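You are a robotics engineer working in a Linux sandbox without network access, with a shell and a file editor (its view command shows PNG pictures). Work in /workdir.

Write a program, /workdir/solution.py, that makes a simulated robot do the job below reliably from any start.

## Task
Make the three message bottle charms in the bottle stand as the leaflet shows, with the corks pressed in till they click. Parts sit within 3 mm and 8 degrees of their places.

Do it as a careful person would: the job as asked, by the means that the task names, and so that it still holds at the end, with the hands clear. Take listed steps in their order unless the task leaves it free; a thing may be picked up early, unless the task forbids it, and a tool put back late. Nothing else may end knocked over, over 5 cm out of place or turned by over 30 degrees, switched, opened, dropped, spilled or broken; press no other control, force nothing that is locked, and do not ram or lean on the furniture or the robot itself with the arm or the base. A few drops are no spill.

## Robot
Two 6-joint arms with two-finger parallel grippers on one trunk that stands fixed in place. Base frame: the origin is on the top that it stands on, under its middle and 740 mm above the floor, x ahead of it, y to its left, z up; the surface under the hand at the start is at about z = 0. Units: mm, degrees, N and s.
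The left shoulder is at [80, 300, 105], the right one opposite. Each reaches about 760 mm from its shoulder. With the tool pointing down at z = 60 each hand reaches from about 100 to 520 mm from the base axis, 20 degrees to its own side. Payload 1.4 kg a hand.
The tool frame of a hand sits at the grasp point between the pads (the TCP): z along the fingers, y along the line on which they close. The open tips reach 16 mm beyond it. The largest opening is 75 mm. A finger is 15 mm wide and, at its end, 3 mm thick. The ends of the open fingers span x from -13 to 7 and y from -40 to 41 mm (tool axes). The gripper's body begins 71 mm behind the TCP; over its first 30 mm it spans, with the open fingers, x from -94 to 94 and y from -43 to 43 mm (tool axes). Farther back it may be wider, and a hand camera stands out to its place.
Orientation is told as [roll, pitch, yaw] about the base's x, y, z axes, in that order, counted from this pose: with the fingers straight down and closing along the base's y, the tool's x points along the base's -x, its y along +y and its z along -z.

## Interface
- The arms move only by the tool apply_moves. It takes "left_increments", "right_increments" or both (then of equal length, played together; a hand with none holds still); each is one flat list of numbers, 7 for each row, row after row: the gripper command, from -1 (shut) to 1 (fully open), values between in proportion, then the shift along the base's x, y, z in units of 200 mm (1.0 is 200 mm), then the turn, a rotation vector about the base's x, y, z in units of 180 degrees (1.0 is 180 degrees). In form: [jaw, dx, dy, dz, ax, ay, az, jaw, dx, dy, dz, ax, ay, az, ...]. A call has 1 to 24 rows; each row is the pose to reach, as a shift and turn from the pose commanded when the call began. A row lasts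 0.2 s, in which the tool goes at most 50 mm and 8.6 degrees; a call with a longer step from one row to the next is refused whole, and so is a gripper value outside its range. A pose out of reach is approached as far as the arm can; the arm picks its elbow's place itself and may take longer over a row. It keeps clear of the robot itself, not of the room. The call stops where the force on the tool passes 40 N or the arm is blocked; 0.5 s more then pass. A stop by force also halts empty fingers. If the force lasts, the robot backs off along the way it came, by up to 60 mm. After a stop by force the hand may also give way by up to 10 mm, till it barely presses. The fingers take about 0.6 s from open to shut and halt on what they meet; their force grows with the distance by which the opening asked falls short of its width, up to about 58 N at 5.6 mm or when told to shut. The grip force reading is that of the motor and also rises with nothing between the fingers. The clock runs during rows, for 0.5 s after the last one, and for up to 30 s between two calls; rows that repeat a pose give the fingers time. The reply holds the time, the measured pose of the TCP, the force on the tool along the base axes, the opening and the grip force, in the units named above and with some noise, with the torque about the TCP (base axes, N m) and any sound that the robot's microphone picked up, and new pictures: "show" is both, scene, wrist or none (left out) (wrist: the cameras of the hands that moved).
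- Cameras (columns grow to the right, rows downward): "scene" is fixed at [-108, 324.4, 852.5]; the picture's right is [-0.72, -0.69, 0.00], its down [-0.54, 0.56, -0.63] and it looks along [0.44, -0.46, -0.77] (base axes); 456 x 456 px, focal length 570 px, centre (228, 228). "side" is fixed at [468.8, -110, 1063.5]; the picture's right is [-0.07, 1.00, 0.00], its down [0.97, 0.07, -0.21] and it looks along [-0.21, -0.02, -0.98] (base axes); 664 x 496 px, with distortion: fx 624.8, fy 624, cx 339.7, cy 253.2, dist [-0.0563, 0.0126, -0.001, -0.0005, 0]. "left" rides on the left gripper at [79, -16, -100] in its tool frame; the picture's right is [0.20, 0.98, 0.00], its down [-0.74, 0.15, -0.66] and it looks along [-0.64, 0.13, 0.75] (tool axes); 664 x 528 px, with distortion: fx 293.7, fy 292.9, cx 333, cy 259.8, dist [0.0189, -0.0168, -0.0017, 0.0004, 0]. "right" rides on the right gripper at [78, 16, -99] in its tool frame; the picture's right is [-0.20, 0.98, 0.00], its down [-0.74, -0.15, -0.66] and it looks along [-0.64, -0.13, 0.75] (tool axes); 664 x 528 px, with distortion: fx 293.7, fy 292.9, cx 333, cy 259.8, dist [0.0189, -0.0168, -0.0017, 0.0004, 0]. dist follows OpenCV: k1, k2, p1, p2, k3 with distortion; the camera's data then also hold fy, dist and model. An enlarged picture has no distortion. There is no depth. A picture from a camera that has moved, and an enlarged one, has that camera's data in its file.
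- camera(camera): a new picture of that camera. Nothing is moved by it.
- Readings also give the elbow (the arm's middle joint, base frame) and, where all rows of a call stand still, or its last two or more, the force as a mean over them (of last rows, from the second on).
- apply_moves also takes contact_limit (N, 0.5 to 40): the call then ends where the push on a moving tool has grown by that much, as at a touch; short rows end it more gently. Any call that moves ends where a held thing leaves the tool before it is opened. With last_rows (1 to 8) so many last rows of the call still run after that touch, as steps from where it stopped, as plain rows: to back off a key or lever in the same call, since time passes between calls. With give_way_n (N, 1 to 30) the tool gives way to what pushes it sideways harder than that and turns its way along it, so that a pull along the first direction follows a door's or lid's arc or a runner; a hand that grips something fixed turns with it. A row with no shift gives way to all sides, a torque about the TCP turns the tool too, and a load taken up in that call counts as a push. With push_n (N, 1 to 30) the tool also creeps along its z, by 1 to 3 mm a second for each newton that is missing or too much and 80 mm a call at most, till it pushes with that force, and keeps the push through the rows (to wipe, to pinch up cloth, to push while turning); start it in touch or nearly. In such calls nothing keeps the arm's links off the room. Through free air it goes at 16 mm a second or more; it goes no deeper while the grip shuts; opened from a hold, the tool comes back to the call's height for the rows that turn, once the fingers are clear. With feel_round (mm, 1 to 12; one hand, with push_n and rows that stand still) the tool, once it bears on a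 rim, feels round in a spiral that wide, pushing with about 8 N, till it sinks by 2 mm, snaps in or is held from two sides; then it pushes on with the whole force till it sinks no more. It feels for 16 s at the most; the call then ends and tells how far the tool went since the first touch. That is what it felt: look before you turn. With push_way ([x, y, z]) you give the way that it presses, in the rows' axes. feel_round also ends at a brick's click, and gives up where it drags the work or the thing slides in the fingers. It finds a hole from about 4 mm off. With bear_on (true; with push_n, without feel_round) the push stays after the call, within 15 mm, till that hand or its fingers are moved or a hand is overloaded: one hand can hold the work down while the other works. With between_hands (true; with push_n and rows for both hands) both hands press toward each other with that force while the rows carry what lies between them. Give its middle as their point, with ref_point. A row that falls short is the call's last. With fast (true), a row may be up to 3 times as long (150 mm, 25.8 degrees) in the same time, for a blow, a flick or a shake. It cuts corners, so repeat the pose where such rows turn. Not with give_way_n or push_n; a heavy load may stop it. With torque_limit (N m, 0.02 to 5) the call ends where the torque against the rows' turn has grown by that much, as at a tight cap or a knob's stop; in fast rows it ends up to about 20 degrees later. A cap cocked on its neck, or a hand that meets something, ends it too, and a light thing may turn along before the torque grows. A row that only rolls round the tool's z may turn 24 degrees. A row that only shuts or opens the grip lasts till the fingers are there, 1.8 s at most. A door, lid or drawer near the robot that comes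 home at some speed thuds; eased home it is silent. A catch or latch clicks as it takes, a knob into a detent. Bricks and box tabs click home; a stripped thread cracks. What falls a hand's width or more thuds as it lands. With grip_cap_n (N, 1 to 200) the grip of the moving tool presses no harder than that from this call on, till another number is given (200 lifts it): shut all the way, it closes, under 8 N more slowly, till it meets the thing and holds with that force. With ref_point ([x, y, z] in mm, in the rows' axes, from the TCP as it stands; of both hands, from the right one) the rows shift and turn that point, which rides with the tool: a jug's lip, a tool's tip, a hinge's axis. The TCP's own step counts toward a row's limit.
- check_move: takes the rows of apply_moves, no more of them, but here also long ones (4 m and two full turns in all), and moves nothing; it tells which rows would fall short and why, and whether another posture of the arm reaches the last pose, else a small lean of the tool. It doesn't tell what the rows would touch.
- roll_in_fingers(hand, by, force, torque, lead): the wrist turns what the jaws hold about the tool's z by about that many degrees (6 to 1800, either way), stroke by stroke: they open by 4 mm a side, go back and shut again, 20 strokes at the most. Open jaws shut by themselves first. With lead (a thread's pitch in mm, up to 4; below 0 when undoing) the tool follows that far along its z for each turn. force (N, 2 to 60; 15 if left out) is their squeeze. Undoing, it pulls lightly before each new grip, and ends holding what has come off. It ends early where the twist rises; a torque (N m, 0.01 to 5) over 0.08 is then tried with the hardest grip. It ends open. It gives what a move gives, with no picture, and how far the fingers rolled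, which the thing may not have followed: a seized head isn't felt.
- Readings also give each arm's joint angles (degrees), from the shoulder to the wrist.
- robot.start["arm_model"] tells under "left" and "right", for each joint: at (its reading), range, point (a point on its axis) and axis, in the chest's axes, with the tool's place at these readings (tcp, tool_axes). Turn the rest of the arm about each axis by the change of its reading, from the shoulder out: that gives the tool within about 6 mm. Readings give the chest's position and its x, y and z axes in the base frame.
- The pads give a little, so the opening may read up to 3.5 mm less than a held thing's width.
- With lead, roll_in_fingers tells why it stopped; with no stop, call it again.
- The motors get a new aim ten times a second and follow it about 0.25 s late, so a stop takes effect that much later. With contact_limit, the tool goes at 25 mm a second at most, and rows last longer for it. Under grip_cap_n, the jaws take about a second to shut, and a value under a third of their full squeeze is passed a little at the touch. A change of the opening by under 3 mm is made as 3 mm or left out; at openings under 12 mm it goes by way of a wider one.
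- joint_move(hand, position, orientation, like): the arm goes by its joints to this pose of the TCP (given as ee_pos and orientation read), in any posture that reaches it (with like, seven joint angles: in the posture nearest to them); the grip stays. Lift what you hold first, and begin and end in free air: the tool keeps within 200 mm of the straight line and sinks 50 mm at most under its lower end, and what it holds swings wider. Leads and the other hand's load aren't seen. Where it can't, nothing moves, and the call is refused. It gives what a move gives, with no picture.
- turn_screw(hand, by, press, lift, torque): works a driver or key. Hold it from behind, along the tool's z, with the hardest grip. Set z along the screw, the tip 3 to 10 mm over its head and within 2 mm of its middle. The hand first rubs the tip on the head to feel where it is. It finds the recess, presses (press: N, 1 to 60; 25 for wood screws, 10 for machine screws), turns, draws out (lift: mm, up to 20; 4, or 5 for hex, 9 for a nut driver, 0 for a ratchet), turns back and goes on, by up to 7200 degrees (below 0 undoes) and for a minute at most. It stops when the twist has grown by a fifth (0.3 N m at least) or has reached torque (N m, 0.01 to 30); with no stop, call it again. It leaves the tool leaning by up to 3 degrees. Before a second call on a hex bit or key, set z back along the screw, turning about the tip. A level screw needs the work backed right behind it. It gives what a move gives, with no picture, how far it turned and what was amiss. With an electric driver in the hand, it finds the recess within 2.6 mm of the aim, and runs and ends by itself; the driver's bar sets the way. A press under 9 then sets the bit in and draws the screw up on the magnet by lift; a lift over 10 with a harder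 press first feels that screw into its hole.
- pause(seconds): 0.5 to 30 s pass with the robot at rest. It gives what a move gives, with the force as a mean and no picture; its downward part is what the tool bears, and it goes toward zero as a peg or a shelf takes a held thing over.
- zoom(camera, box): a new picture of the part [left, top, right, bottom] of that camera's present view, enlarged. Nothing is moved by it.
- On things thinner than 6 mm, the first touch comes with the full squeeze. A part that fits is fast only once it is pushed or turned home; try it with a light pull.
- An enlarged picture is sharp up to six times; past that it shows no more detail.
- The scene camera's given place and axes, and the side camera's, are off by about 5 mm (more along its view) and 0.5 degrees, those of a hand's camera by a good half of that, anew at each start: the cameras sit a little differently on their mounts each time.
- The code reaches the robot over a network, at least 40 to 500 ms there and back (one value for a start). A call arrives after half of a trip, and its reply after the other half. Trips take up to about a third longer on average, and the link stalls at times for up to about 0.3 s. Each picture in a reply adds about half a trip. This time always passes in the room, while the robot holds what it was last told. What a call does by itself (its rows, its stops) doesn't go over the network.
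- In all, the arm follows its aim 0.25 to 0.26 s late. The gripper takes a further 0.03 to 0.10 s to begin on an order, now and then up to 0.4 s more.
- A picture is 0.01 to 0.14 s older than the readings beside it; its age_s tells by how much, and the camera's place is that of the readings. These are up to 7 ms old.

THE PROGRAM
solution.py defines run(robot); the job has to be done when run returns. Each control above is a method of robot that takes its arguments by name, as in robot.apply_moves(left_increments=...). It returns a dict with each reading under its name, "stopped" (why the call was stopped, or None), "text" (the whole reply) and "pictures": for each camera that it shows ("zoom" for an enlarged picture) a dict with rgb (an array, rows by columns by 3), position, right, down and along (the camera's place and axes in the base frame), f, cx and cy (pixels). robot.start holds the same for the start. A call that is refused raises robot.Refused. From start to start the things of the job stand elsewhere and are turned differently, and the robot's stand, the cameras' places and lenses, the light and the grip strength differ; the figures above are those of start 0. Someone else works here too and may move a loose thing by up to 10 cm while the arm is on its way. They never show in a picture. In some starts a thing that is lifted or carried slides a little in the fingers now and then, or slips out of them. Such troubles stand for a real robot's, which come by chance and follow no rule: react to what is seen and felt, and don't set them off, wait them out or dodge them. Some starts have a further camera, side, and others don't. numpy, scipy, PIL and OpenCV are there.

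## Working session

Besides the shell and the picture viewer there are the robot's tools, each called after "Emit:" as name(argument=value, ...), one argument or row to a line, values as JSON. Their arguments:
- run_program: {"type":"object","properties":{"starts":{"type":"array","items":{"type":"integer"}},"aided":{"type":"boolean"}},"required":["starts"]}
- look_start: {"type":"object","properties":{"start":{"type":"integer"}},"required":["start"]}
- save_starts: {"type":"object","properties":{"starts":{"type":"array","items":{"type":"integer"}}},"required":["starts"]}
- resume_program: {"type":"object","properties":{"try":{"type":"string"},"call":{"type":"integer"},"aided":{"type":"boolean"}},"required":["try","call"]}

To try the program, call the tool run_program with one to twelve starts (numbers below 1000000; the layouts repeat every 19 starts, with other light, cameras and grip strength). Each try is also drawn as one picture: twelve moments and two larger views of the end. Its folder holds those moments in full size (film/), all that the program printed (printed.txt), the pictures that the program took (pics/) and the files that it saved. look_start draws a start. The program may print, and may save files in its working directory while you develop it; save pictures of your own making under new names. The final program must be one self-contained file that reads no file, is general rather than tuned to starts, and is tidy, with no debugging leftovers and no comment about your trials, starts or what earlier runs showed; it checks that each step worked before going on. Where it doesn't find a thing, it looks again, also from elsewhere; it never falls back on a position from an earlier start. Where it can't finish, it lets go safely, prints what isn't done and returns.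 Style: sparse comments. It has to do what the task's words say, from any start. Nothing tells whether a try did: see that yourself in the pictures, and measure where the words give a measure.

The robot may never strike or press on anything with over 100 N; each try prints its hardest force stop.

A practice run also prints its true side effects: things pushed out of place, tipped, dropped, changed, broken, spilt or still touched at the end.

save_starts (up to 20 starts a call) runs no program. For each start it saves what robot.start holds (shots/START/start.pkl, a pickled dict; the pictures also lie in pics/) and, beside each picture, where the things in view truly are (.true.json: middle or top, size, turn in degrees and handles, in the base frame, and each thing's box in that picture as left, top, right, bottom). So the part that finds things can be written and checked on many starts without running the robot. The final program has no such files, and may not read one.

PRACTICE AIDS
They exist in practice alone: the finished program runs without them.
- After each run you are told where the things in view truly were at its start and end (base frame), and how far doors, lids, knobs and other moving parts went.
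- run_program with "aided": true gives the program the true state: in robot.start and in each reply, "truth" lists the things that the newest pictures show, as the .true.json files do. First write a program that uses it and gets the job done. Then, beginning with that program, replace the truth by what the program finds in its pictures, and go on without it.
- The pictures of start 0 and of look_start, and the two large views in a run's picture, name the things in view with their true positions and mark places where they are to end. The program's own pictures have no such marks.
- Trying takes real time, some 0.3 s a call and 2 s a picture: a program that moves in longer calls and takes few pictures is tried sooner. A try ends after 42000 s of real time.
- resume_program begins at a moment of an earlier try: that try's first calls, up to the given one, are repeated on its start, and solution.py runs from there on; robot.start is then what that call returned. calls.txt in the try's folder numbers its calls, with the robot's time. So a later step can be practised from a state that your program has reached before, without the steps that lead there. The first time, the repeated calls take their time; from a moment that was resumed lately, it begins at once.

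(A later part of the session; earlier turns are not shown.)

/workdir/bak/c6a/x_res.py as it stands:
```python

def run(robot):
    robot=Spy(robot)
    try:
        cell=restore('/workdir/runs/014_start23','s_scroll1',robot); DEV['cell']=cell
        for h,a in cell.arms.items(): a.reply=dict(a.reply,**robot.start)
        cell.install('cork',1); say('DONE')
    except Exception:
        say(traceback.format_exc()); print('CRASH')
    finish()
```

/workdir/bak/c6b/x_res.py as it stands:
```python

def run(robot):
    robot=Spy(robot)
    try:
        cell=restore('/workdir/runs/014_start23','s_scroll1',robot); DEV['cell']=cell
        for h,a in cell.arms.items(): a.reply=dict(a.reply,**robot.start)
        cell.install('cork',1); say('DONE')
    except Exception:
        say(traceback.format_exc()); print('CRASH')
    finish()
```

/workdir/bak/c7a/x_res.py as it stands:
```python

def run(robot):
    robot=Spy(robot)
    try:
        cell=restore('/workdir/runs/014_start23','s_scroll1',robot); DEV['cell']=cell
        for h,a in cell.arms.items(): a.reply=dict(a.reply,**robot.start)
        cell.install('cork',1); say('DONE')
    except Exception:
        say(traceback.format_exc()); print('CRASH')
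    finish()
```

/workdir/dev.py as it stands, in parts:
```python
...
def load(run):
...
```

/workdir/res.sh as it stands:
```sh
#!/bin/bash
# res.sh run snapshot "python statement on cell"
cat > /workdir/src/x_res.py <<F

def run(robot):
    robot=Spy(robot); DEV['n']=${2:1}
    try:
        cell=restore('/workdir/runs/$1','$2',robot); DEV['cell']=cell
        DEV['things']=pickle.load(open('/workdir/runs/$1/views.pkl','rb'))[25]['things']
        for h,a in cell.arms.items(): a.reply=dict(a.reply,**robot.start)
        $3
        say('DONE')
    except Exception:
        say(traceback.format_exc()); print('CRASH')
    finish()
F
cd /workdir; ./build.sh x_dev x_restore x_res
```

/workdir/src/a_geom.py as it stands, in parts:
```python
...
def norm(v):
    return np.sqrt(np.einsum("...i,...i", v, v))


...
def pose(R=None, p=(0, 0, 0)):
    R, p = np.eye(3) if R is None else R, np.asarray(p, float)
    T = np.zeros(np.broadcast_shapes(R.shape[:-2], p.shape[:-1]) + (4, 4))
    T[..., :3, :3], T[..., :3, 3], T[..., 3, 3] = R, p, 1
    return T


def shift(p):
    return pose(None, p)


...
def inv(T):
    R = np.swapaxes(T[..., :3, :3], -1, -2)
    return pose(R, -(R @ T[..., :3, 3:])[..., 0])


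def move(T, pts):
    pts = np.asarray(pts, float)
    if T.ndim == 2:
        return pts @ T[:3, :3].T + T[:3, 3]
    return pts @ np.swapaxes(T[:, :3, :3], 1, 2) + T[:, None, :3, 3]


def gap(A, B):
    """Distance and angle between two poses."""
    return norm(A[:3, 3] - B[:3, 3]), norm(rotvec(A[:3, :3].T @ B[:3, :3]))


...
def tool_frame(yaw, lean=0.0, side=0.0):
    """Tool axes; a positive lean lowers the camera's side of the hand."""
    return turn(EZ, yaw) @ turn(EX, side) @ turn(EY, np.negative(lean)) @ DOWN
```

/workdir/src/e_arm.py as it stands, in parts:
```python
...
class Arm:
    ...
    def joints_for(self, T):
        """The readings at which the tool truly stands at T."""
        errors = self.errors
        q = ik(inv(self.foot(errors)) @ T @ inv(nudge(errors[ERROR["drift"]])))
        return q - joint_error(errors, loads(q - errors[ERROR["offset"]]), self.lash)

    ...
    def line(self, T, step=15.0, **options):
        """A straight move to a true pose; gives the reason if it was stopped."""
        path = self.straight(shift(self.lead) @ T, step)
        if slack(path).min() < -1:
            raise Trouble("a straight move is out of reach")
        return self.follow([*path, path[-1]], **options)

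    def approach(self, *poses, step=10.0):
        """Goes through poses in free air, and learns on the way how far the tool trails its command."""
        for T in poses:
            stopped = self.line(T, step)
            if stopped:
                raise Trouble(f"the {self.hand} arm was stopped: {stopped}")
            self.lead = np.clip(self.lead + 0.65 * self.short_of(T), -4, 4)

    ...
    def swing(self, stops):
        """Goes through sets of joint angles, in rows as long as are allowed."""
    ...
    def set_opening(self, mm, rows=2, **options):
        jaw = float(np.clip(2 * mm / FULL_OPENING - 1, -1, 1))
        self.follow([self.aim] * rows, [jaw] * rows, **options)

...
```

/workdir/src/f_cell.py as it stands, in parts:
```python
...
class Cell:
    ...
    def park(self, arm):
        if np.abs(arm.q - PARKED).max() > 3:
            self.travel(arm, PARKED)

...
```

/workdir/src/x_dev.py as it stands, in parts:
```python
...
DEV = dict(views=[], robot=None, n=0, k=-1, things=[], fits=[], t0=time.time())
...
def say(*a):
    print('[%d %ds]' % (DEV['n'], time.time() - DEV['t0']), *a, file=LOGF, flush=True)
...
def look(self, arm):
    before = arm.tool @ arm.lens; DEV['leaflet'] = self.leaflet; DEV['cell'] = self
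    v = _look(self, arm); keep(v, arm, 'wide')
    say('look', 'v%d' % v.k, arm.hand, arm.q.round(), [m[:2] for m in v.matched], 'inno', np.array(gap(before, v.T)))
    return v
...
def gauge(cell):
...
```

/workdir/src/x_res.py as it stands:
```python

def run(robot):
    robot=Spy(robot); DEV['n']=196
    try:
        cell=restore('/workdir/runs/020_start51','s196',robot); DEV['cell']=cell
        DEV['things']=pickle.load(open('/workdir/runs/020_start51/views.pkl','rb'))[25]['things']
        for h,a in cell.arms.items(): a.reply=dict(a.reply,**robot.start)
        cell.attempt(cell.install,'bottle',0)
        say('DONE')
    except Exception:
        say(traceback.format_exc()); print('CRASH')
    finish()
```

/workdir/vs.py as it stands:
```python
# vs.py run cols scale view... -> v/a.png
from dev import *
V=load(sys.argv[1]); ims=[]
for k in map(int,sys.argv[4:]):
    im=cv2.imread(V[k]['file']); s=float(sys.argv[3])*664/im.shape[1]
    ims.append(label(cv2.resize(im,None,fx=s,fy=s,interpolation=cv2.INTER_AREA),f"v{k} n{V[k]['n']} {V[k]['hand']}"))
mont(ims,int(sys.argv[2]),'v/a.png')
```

View /workdir/v/a.png

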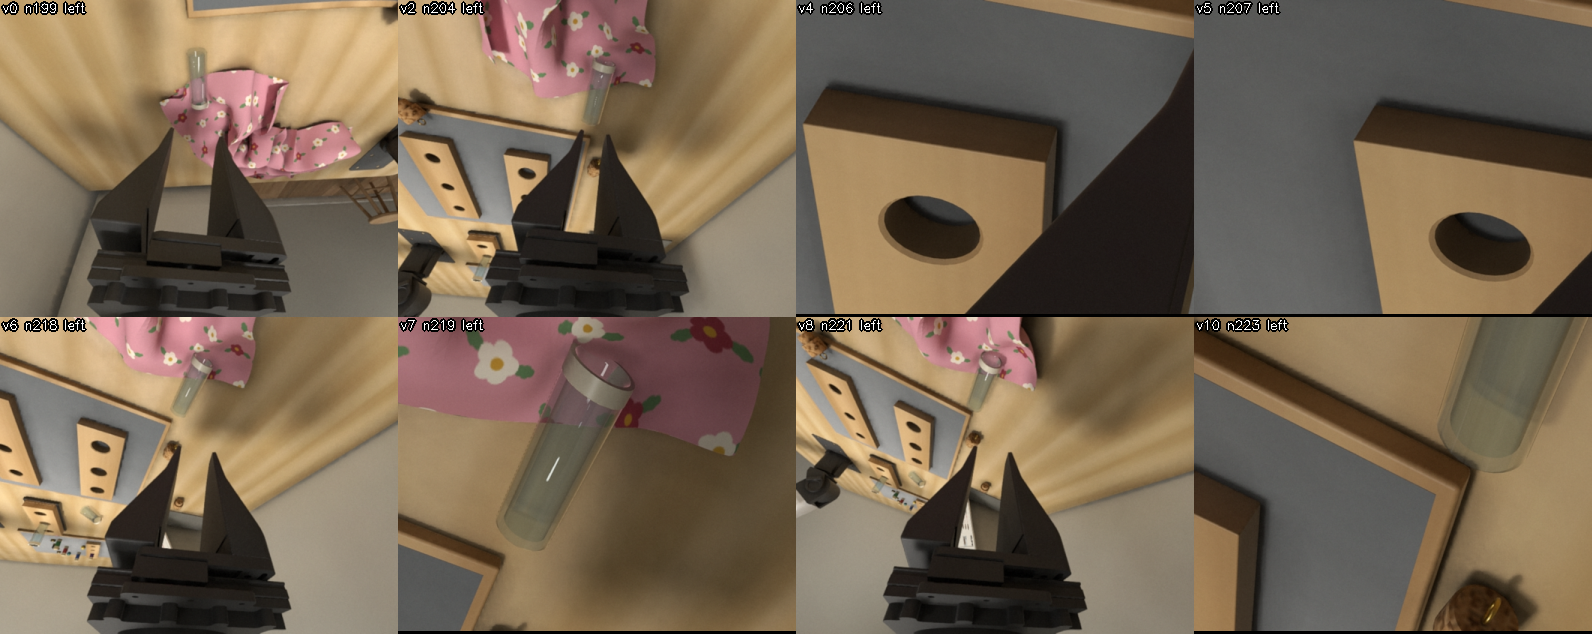

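```bash
cd /workdir; python3 vs.py 021_start51 3 0.8 14 17 18 19 20 9
```

```text
(no output)
```

View /workdir/v/a.png

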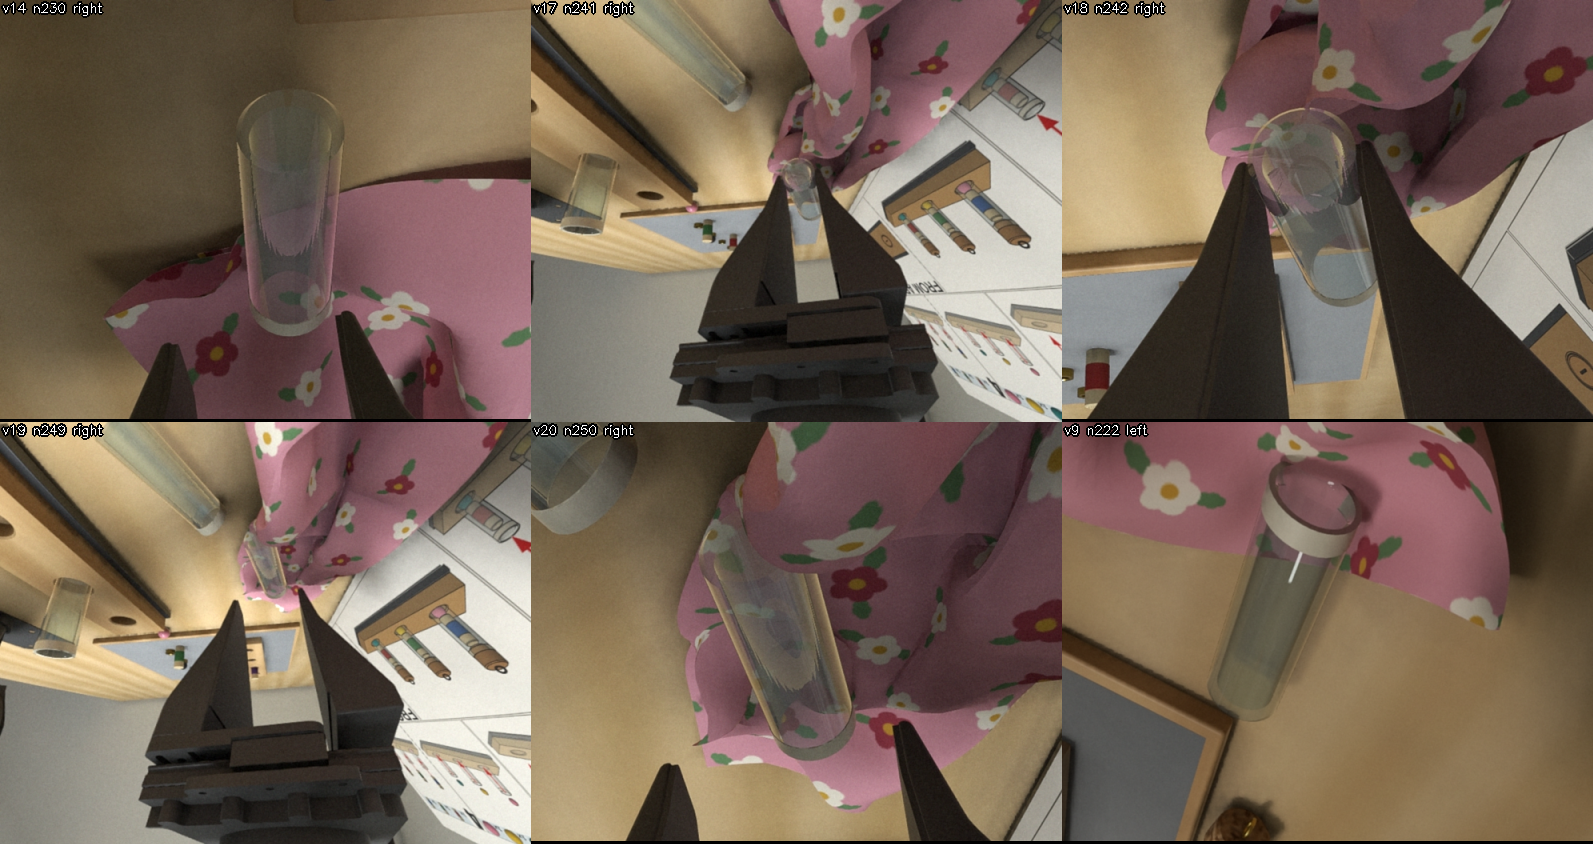

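```bash
cd /workdir; cat > src/x_pinch.py <<'E'

def corners():
    t=[t for t in DEV['truth'] if 'fabric' in t['name']]
    return t and t[0]
def pinch(cell, arm, tools, tag):
    for tool in tools:
        arm.set_opening(33)
        hover=shift((0,0,40))@tool
        if gap(arm.tool,hover)[0]>40 or gap(arm.tool,hover)[1]>10:
            arm.swing([arm.joints_for(shift((0,0,100))@arm.tool), arm.joints_for(shift((0,0,60))@hover), arm.joints_for(hover)])
        else: arm.line(hover)
        cell.look(arm); a=corners()
        arm.approach(*[shift((0,0,z))@tool for z in (15,5,0)])
        at=arm.tool
        arm.set_opening(0,grip_cap_n=20)
        arm.line(shift((0,0,40))@tool); cell.look(arm); b=corners()
        key=[k for k in a if 'corner' in k][0]
        d=np.array(b[key])-np.array(a[key]); G=gauge(cell)
        say('PINCH',tag,'tcp',move(inv(G),at[:3,3]).round(1),'corners',np.array(a[key])[2:].ravel(),'moved',norm(d).round(),np.subtract(b['centre'],a['centre']))
        if norm(d).max()>8:
            arm.line(tool); arm.set_opening(33); arm.line(hover); break
def experiment(cell):
    arm=cell.arms['left']; cell.park(cell.arms['right']); G=gauge(cell)
    pinch(cell,arm,[G@pose(tool_frame(-20),(414,198,16+z)) for z in (26,20,15,11,8,5,2)],'flat')
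    pinch(cell,arm,[G@pose(tool_frame(-90),(300,191-d,28)) for d in (48,41,35,30,25,20,15,10)],'raised, wide side away')
E
sed -i 's/x_restore x_res/x_restore $4 x_res/' res.sh; ./res.sh 020_start51 s196 "experiment(cell)" x_pinch; python3 - <<'E'
import pickle
V=pickle.load(open('/workdir/runs/020_start51/views.pkl','rb'))
print([t for t in V[81]['truth'] if 'fabric' in t['name']])
from dev import *
print(tool_frame(-90))
E
```

```text
[{'name': 'floral fabric', 'centre': [288.0, 280.0, 22.0], 'corners': [[156.0, 288.0, 0.0], [356.0, 174.0, 8.0], [428.0, 201.0, 14.0], [221.0, 370.0, 6.0]], 'top_z': 62.0, 'own_corners': [[221.0, 370.0, 6.0], [161.0, 274.0, 0.0], [300.0, 191.0, 23.0], [410.0, 196.0, 1.0]], 'lies_open': 0.23}]
[[-0.  1.  0.]
 [ 1.  0.  0.]
 [ 0.  0. -1.]]
```

```bash
cd /workdir; ls; wc -l src/*; cat build.sh res.sh; cat src/x_pinch.py
```

```text
__pycache__
b1.txt
b2.txt
bak
bench.py
big.py
build.sh
cases.py
dev.py
e1.py
ed.py
fake.py
fits.py
lg.sh
log.txt
mont.py
old_geom.py
old_view.py
peers.py
pics
replan.py
res.sh
runs
shots
slips.py
solution.py
src
start0
t1.py
t10.py
t11.py
t12.py
t13.py
t14.py
t15.py
t16.py
t17.py
t18.py
t19.py
t2.py
t20.py
t21.py
t22.py
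t23.py
t24.py
t25.py
t26.py
t3.py
t30.py
t31.py
t32.py
t33.py
t34.py
t35.py
t36.py
t37.py
t38.py
t39.py
t4.py
t40.py
t41.py
t42.py
t43.py
t44.py
t45.py
t46.py
t5.py
t6.py
t7.py
t8.py
t9.py
tab.py
tf.py
tg.py
tl.py
tn.py
tr.py
v
vs.py
   179 src/a_geom.py
    93 src/b_view.py
   296 src/c_room.py
   498 src/d_parts.py
   273 src/e_arm.py
   214 src/f_cell.py
   228 src/g_sight.py
   247 src/h_plan.py
   349 src/i_job.py
     6 src/w_run.py
    45 src/x_collect.py
   128 src/x_dev.py
     5 src/x_exp.py
    49 src/x_fing.py
    14 src/x_fric.py
    25 src/x_pinch.py
    12 src/x_res.py
    24 src/x_restore.py
  2685 total
#!/bin/bash
# usage: build.sh [extra src names]
cd /workdir; cat src/[a-w]_*.py $(for n in "$@"; do echo src/$n.py; done) > solution.py; python3 -m py_compile solution.py
#!/bin/bash
# res.sh run snapshot "python statement on cell"
cat > /workdir/src/x_res.py <<F

def run(robot):
    robot=Spy(robot); DEV['n']=${2:1}
    try:
        cell=restore('/workdir/runs/$1','$2',robot); DEV['cell']=cell
        DEV['things']=pickle.load(open('/workdir/runs/$1/views.pkl','rb'))[25]['things']
        for h,a in cell.arms.items(): a.reply=dict(a.reply,**robot.start)
        $3
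        say('DONE')
    except Exception:
        say(traceback.format_exc()); print('CRASH')
    finish()
F
cd /workdir; ./build.sh x_dev x_restore $4 x_res

def corners():
    t=[t for t in DEV['truth'] if 'fabric' in t['name']]
    return t and t[0]
def pinch(cell, arm, tools, tag):
    for tool in tools:
        arm.set_opening(33)
        hover=shift((0,0,40))@tool
        if gap(arm.tool,hover)[0]>40 or gap(arm.tool,hover)[1]>10:
            arm.swing([arm.joints_for(shift((0,0,100))@arm.tool), arm.joints_for(shift((0,0,60))@hover), arm.joints_for(hover)])
        else: arm.line(hover)
        cell.look(arm); a=corners()
        arm.approach(*[shift((0,0,z))@tool for z in (15,5,0)])
        at=arm.tool
        arm.set_opening(0,grip_cap_n=20)
        arm.line(shift((0,0,40))@tool); cell.look(arm); b=corners()
        key=[k for k in a if 'corner' in k][0]
        d=np.array(b[key])-np.array(a[key]); G=gauge(cell)
        say('PINCH',tag,'tcp',move(inv(G),at[:3,3]).round(1),'corners',np.array(a[key])[2:].ravel(),'moved',norm(d).round(),np.subtract(b['centre'],a['centre']))
        if norm(d).max()>8:
            arm.line(tool); arm.set_opening(33); arm.line(hover); break
def experiment(cell):
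    arm=cell.arms['left']; cell.park(cell.arms['right']); G=gauge(cell)
    pinch(cell,arm,[G@pose(tool_frame(-20),(414,198,16+z)) for z in (26,20,15,11,8,5,2)],'flat')
    pinch(cell,arm,[G@pose(tool_frame(-90),(300,191-d,28)) for d in (48,41,35,30,25,20,15,10)],'raised, wide side away')
```

```bash
cd /workdir; cat src/h_plan.py src/w_run.py
```

```text
# ---------------------------------------------------------------- choosing grasps

# With their costs: where along its axis a part is held, and where on the pads.
ALONG = {"bottle": {19: 0, 8: 5, -3: 9, -12: 14, -20: 22}, "cork": {0: 0}, "scroll": {10: 0, 0: 14}, "pearl": {0: 0}}
PADS = {(0, 8): 0, (0, 10): 1, (0, 12): 3, (2, 12): 5, (-2, 12): 5, (0, 13.5): 8, (3, 13): 10, (-3, 13): 10}
LEANS = (0, 10, 20, 30, 36, 40, 44, 48, 52, 56, 64, 76, 90, 104, 118, 132)
SPINS = turn(EZ, np.arange(0, 360, 7.5))
HOVER = 42.0
# How high a part's middle ends above the mouth that it goes into.
SEATED = {"bottle": 29.0 + STAND_FLOOR - STAND_TOP, "pearl": -48.0, "scroll": -27.0, "cork": 6.0}

Hold = collections.namedtuple("Hold", "cost tool opening fabric")
Target = collections.namedtuple("Target", "poses costs touched final")
Plan = collections.namedtuple("Plan", "cost arm pick target")


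def above(tool, by):
    """Tool poses moved as nearly upward as the gap between the fingers allows."""
    across = tool[..., :3, 1]
    return shift(by * unit(EZ - across * across[..., 2:])) @ tool


def ease(q):
    """Degrees left to a joint limit or to the stretched arm."""
    return np.minimum(slack(q), np.nan_to_num(0.6 * (q[..., 2] + 70), nan=-99.0))


@functools.lru_cache(None)
def grasps(kind):
    """Ways to hold a part: (cost, angle between its axis and the fingers, its pose in the tool's frame)."""
    return [(dear + shallow, abs(lean), inv(pose(tool_frame(0, lean), EZ * along - tool_frame(0, lean) @ (x, 0, z))))
            for lean in sorted({*LEANS, *np.negative(LEANS)}, key=abs) for along, dear in ALONG[kind].items()
            for (x, z), shallow in PADS.items() if x == 0 or lean != 0]


def end_grasps(kind):
    """Ways to pinch a lying part by its ends."""
    return [(20 + shallow, 90, pose(turn(EX, way), (x, 0, z - 2))) for way in (-90, 90) for (x, z), shallow in PADS.items()]


def as_held(part, grasp):
    """A grasp as the pads square it up; a pearl has no axis of its own, so the tool's is taken."""
    axis = unit(grasp[:3, 2] * ((0, 1, 0) if abs(grasp[1, 2]) > 0.7 else (1, 0, 1)))
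    return pose(DOWN if part.kind == "pearl" else along_axis(axis, grasp[:3, :3]), grasp[:3, 3] * (1, 0, 1))


class Planner(Watch):
    """Chooses how a part is taken and where it is put next."""

    def __init__(self, robot):
        super().__init__(robot)
        self.tried = []

    def holds(self, arm, tools, costs, openings, skip, below=np.inf):
        """Those of some tool poses that the arm reaches with room to spare, as (index, hold), cheapest first."""
        costs = costs + 0.4 * np.degrees(np.abs(np.arcsin(tools[:, 2, 1].clip(-1, 1))))
        index = np.flatnonzero((tools[:, 2, 2] < -0.3) & (np.abs(tools[:, 2, 1]) < 0.52) & (costs < below))
        tools = tools[index]
        q, hover = arm.joints_for(tools), arm.joints_for(above(tools, HOVER + 8))
        spare = np.minimum(ease(q), ease(hover) + 2)
        costs = costs[index] + 0.5 * np.maximum(15 - spare, 0) + 0.02 * np.abs(q[:, 3:] - (60, 0, 0)).sum(1)
        for tool in self.tried:
            costs = costs + 20 * ((norm(tools[:, :3, 3] - tool[:3, 3]) < 20) & ((tools[:, :3, :3] * tool[:3, :3]).sum((1, 2)) > 2.85))
        if arm.held is not None:
            costs = costs + np.fmin(1.5 * np.abs(q - arm.joints_for(above(arm.tool, -HOVER))).max(1), 12)
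        waiting = np.flatnonzero((spare > 3) & (costs < below))
        waiting, ready, size = waiting[np.argsort(costs[waiting])], [], 16
        while len(waiting) or ready:
            if ready and (not len(waiting) or ready[0][0] <= costs[waiting[0]]):
                total, k, *rest = heapq.heappop(ready)
                yield index[k], Hold(total, tools[k], *rest)
                continue
            chunk, waiting, size = waiting[:size], waiting[size:], min(2 * size, 256)
            chunk = chunk[self.room_for(arm, hover[chunk], openings[0], skip, fine=False) > 9]
            for extra, opening in enumerate(openings):
                rough = chunk[self.room_for(arm, q[chunk], opening, skip, fine=False) > 0.8]
                if len(rough):
                    room = self.room_for(arm, q[rough], opening, skip)
                    swept = np.vstack([hand_points(round(opening), False), *fingers(openings[-1] - 6)[::len(FINGER) - 1]])
                    fabric = self.cloth.distance(move(tools[rough], swept).reshape(-1, 3)).reshape(len(rough), -1).min(1)
                    totals = costs[rough] + 4 * extra ** 2 + 2 * np.clip(5 - room, 0, 5) ** 1.7 + 3 * np.maximum(20 - fabric, 0)
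                    for n in np.flatnonzero((room > 0.8) & (totals < below)):
                        heapq.heappush(ready, (totals[n], rough[n], opening, fabric[n]))
                    chunk = np.setdiff1d(chunk, rough[room > 3.5])

    def putting(self, arm, part, grasp, target, below=np.inf):
        """The best hold in which a part reaches a target, or None."""
        openings, skip = np.minimum(part.width(grasp) + np.array([16, 8]), FULL_OPENING), [part, *target.touched]
        return next((hold for _, hold in self.holds(arm, target.poses @ inv(grasp), target.costs, openings, skip, below)), None)

    def mouth(self, kind, slot):
        """The middle of the opening that a kind of part goes into."""
        if kind == "bottle":
            return move(self.estimate.place("stand"), (HOLES[slot], 0, STAND_TOP))
        return move(self.installed["bottle", slot].T, EZ * 29)

    def in_stand(self, part, grasp, slot, measured=False):
        """The target at which a held part is let go in the stand, if this grasp allows one."""
        tips = move(inv(grasp), hand_points(round(2 * part.radius), False)[:, :3])
        tips = tips[norm(tips[:, :2]) < 26, 2].min()
        z = {"bottle": SEATED["bottle"], "pearl": 1.2 - tips, "scroll": max(2.0 - tips, -1.0), "cork": SEATED["cork"]}[part.kind]
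        fits = {"bottle": tips > -13, "pearl": True, "scroll": z < 8,
                "cork": tips > (-5.6 if measured else -3.1) and angle(grasp[:3, 2], -EZ) < 9}[part.kind]
        askew = np.abs(wrap(heading(SPINS[:, :, 0]), 180)) * (measured and part.kind == "cork")
        poses = pose(self.estimate.place("stand")[:3, :3] @ SPINS, self.mouth(part.kind, slot) + EZ * z)
        touched = [other for other in self.parts if other.home == slot]
        return Target(poses, 40 * (askew > 1) + 0.3 * askew, touched, True) if fits else None

    def free_spots(self, part, size):
        """Level places in the right arm's easy reach with so much free room, and their costs."""
        right = self.arms["right"].base[:3, 3]
        pts = [grid(np.arange(160, 480, 24), np.arange(-640, 120, 24), [0])]
        if size < 15:
            pts += [move(self.estimate.place("bottle board"), grid([-28, 28], [-50, 60], [0]))]
        pts = np.vstack(pts)
        pts = pts[np.abs(norm(pts - right) - 305) < 125]
        pts[:, 2] = self.ground(pts)
        ring = bearing(np.arange(0, 360, 30.0))
        level = np.all([self.ground(pts + r * d) == pts[:, 2] for d in ring for r in (size / 2, size)], axis=0)
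        around = np.array([pts + (size + 8) * d + EZ * 8 for d in ring] + [pts + EZ * 8])
        pts = pts[level & (self.distance(around, [part], cloth=-10.0).min(0) > 7.5)]
        crowd = np.min([norm((pts - other.place)[:, :2]) - other.reach for other in self.parts if other is not part] + [np.full(len(pts), 99)], axis=0)
        stand = box_distance(move(inv(self.estimate.place("stand")), pts), 0, 84, 30, 99)
        pits = np.min([norm((pts - mouth)[:, :2]) - radius for mouth, radius, _ in self.holes()], axis=0)
        keep = (crowd > 24) & (stand > 35) & (pits > size + 2)
        costs = (0.2 * np.maximum(50 - crowd, 0) + 0.01 * norm(pts - part.place) + 0.01 * norm(pts - self.mouth("bottle", 1))
                 + 0.08 * np.maximum(norm(pts - right) - 380, 0))
        return pts[keep], costs[keep]

    def put_aside(self, part, axis=EZ, drops=(0,)):
        """The target of all free spots for a part with its axis so, from which it may have to drop by some mm."""
        pts, costs = self.free_spots(part, 11 if axis is EZ else part.reach + 8)
        spins = SPINS[::2] @ along_axis(axis)
        poses = [pose(spins, (pts + EZ * (part.depth(axis) + drop))[:, None]).reshape(-1, 4, 4) for drop in drops]
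        return Target(np.vstack(poses), np.concatenate([np.repeat(costs + 3 * drop, len(spins)) for drop in drops]), [], False)

    def picks(self, arm, part, choice, costs, below=np.inf):
        """For each of some grasps that has a cost and can be taken: its number and the best hold for it, cheapest first."""
        numbers, known = np.flatnonzero(np.isfinite(costs)), set()
        if len(numbers) and norm(part.place - arm.base[:3, 3]) < 720:
            tools = part.T @ pose(SPINS) @ inv(np.array([choice[k][2] for k in numbers]))[:, None]
            openings = part.width(choice[0][2]) + np.array([14, 8, 5])
            for k, hold in self.holds(arm, tools.reshape(-1, 4, 4), np.repeat(costs[numbers], len(SPINS)), openings, [part], below):
                if k // len(SPINS) not in known:
                    known.add(k // len(SPINS))
                    yield numbers[k // len(SPINS)], hold

    def direct(self, part, slot, stage, staged, below=np.inf):
        """The cheapest plan that ends in the stand or upright at the stage; staged keeps the holds found for the latter."""
        standing, best, ends = part.kind == "pearl" or part.axis[2] > 0.98, None, []
        for cost, lean, grasp in grasps(part.kind):
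            cost, ways = cost + 0.15 * lean * standing, []
            if lean <= (40 if standing and part.kind != "pearl" else 56):
                home = self.in_stand(part, as_held(part, grasp), slot)
                ways = [(cost + 0.5 * max(lean - 15, 0), home)] * (home is not None) + [(cost + 30, stage)]
            ends.append(ways)
        for arm in self.arms.values():
            left = arm.hand == "left"
            prices = [[(cost + (43 if target.final else 3) * left, target) for cost, target in ways] for ways in ends]
            least = np.array([min([cost for cost, _ in ways], default=np.inf) for ways in prices])
            for k, pick in self.picks(arm, part, grasps(part.kind), least, below):
                if pick.cost >= below:
                    break
                grasp = as_held(part, grasps(part.kind)[k][2])
                for cost, target in prices[k]:
                    cost += pick.cost - least[k]
                    if cost >= below:
                        continue
                    if target.final:
                        put = self.putting(arm, part, grasp, target, below - cost)
                    elif (arm.hand, k) in staged:
                        put = staged[arm.hand, k]
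                    else:
                        put = staged[arm.hand, k] = self.putting(arm, part, grasp, target, 45)
                    if put is not None and cost + put.cost < below:
                        below = cost + put.cost
                        best = Plan(below, arm, pick, None if target.final else target)
        return best

    def plan(self, part, slot):
        """Straight into the stand if that is easy, else upright to a free spot, else laid down with a better heading."""
        stage, staged = self.put_aside(part), {}
        best = self.direct(part, slot, stage, staged)
        if part.kind == "pearl" or part.axis[2] > 0.98 or (best is not None and best.cost < 75):
            return best
        spare = None
        for choice in (grasps(part.kind), end_grasps(part.kind)):
            below = np.inf if best is None else best.cost - 15
            for there, relay in self.relays(part, choice, below):
                here, part.T = part.T, there
                after = self.direct(part, slot, stage, staged, min(below - relay.cost, 75))
                part.T, spare = here, spare or relay
                if after is not None:
                    return relay._replace(cost=relay.cost + after.cost)
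        return best or spare

    def relays(self, part, choice, below):
        """Poses in which a lying part can be laid down again, each with the plan for that."""
        costs = np.array([cost + 0.1 * abs(90 - lean) for cost, lean, _ in choice])
        picks = [(pick, arm, k) for arm in self.arms.values()
                 for k, pick in itertools.islice(self.picks(arm, part, choice, costs, min(below, 130)), 12)]
        for there in self.lying_places(part) if picks else ():
            target = Target(there @ pose(SPINS), np.zeros(len(SPINS)), [], False)
            for pick, arm, k in sorted(picks, key=lambda row: row[0].cost):
                put = self.putting(arm, part, choice[k][2], target, min(below - pick.cost, 30))
                if put is not None:
                    yield there, Plan(pick.cost + put.cost, arm, pick, target)
                    break

    def drawing(self, part):
        """The best way to slide a lying part off the fabric, as (arm, hold, step), or None."""
        yaw = heading(part.axis)
        steps = np.vstack([far * bearing(yaw + np.arange(0, 360, 30.0)) for far in (12, 18, 25, 32, 40, 50, 65, 85)])
        spine = np.outer(np.linspace(-1, 1, 5), bearing(yaw) * (part.reach - 5))
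        swept = part.place + 5 * EZ + spine + steps[:, None, None] * np.linspace(0.3, 1, 5)[:, None, None]
        free = (self.distance(swept, [part], cloth=99.0) > part.radius + 4) & (self.ground(swept) == self.ground(part.place))
        gaps = np.sort([self.cloth.distance(part.place + along + np.vstack([steps, 0 * EZ])) for along in spine], axis=0)[3:].mean(0)
        costs = 0.15 * norm(steps) + 0.3 * norm(np.cross(steps, bearing(yaw))) + 2 * np.maximum(42 - gaps[:-1], 0)
        keep = free.all((1, 2)) & (gaps[:-1] > gaps[-1] + 9)
        frames = np.array([tool_frame(yaw + side, lean) for side in (0, 180) for lean in range(-40, 41, 10)])
        tips = frames[:, :, 2] * 16 - frames[:, :, 0] * 6 * np.sign(frames[:, 2, :1])
        tools = np.vstack([pose(frames, part.place + 0.6 * (along + part.radius * EZ) - tips) for along in spine[::2]])
        best = (np.inf, None)
        for arm in self.arms.values() if keep.any() else ():
            holds = self.holds(arm, tools, 40 * (1 + tools[:, 2, 2]), [1.6 * part.radius], [part])
            for _, hold in itertools.islice(holds, 10):
                ends = shift(steps[keep]) @ hold.tool
                q = arm.joints_for(np.array([shift(steps[keep] / 2) @ hold.tool, ends, above(ends, HOVER)]))
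                good = (ease(q) > 3) & (self.room_for(arm, q, hold.opening, [part]).reshape(3, -1) > 2)
                totals = np.where(good.all(0), hold.cost + costs[keep], np.inf)
                if totals.min() < best[0]:
                    best = (totals.min(), (arm, hold, steps[keep][totals.argmin()]))
        return best[1]

    def lying_places(self, part):
        """Poses in which a part may be laid down to be stood up from there."""
        pts, costs = self.free_spots(part, part.reach + 8)
        chosen = []
        for point in pts[np.argsort(costs + 0.05 * np.abs(pts[:, 1] + 60) - 0.5 * pts[:, 2])]:
            if len(chosen) < 5 and all(norm(point - other) > 45 for other in chosen):
                chosen.append(point)
        for yaw in (0, 45, -45, 90, -90, 135, -135, 180):
            for point in chosen:
                axis = bearing(heading(self.arms["right"].base[:3, 3] - point) + yaw)
                yield pose(along_axis(axis), point + EZ * part.depth(axis))


def run(robot):
    job = Job(robot)
    job.attempt(job.work)
    job.finish()
```

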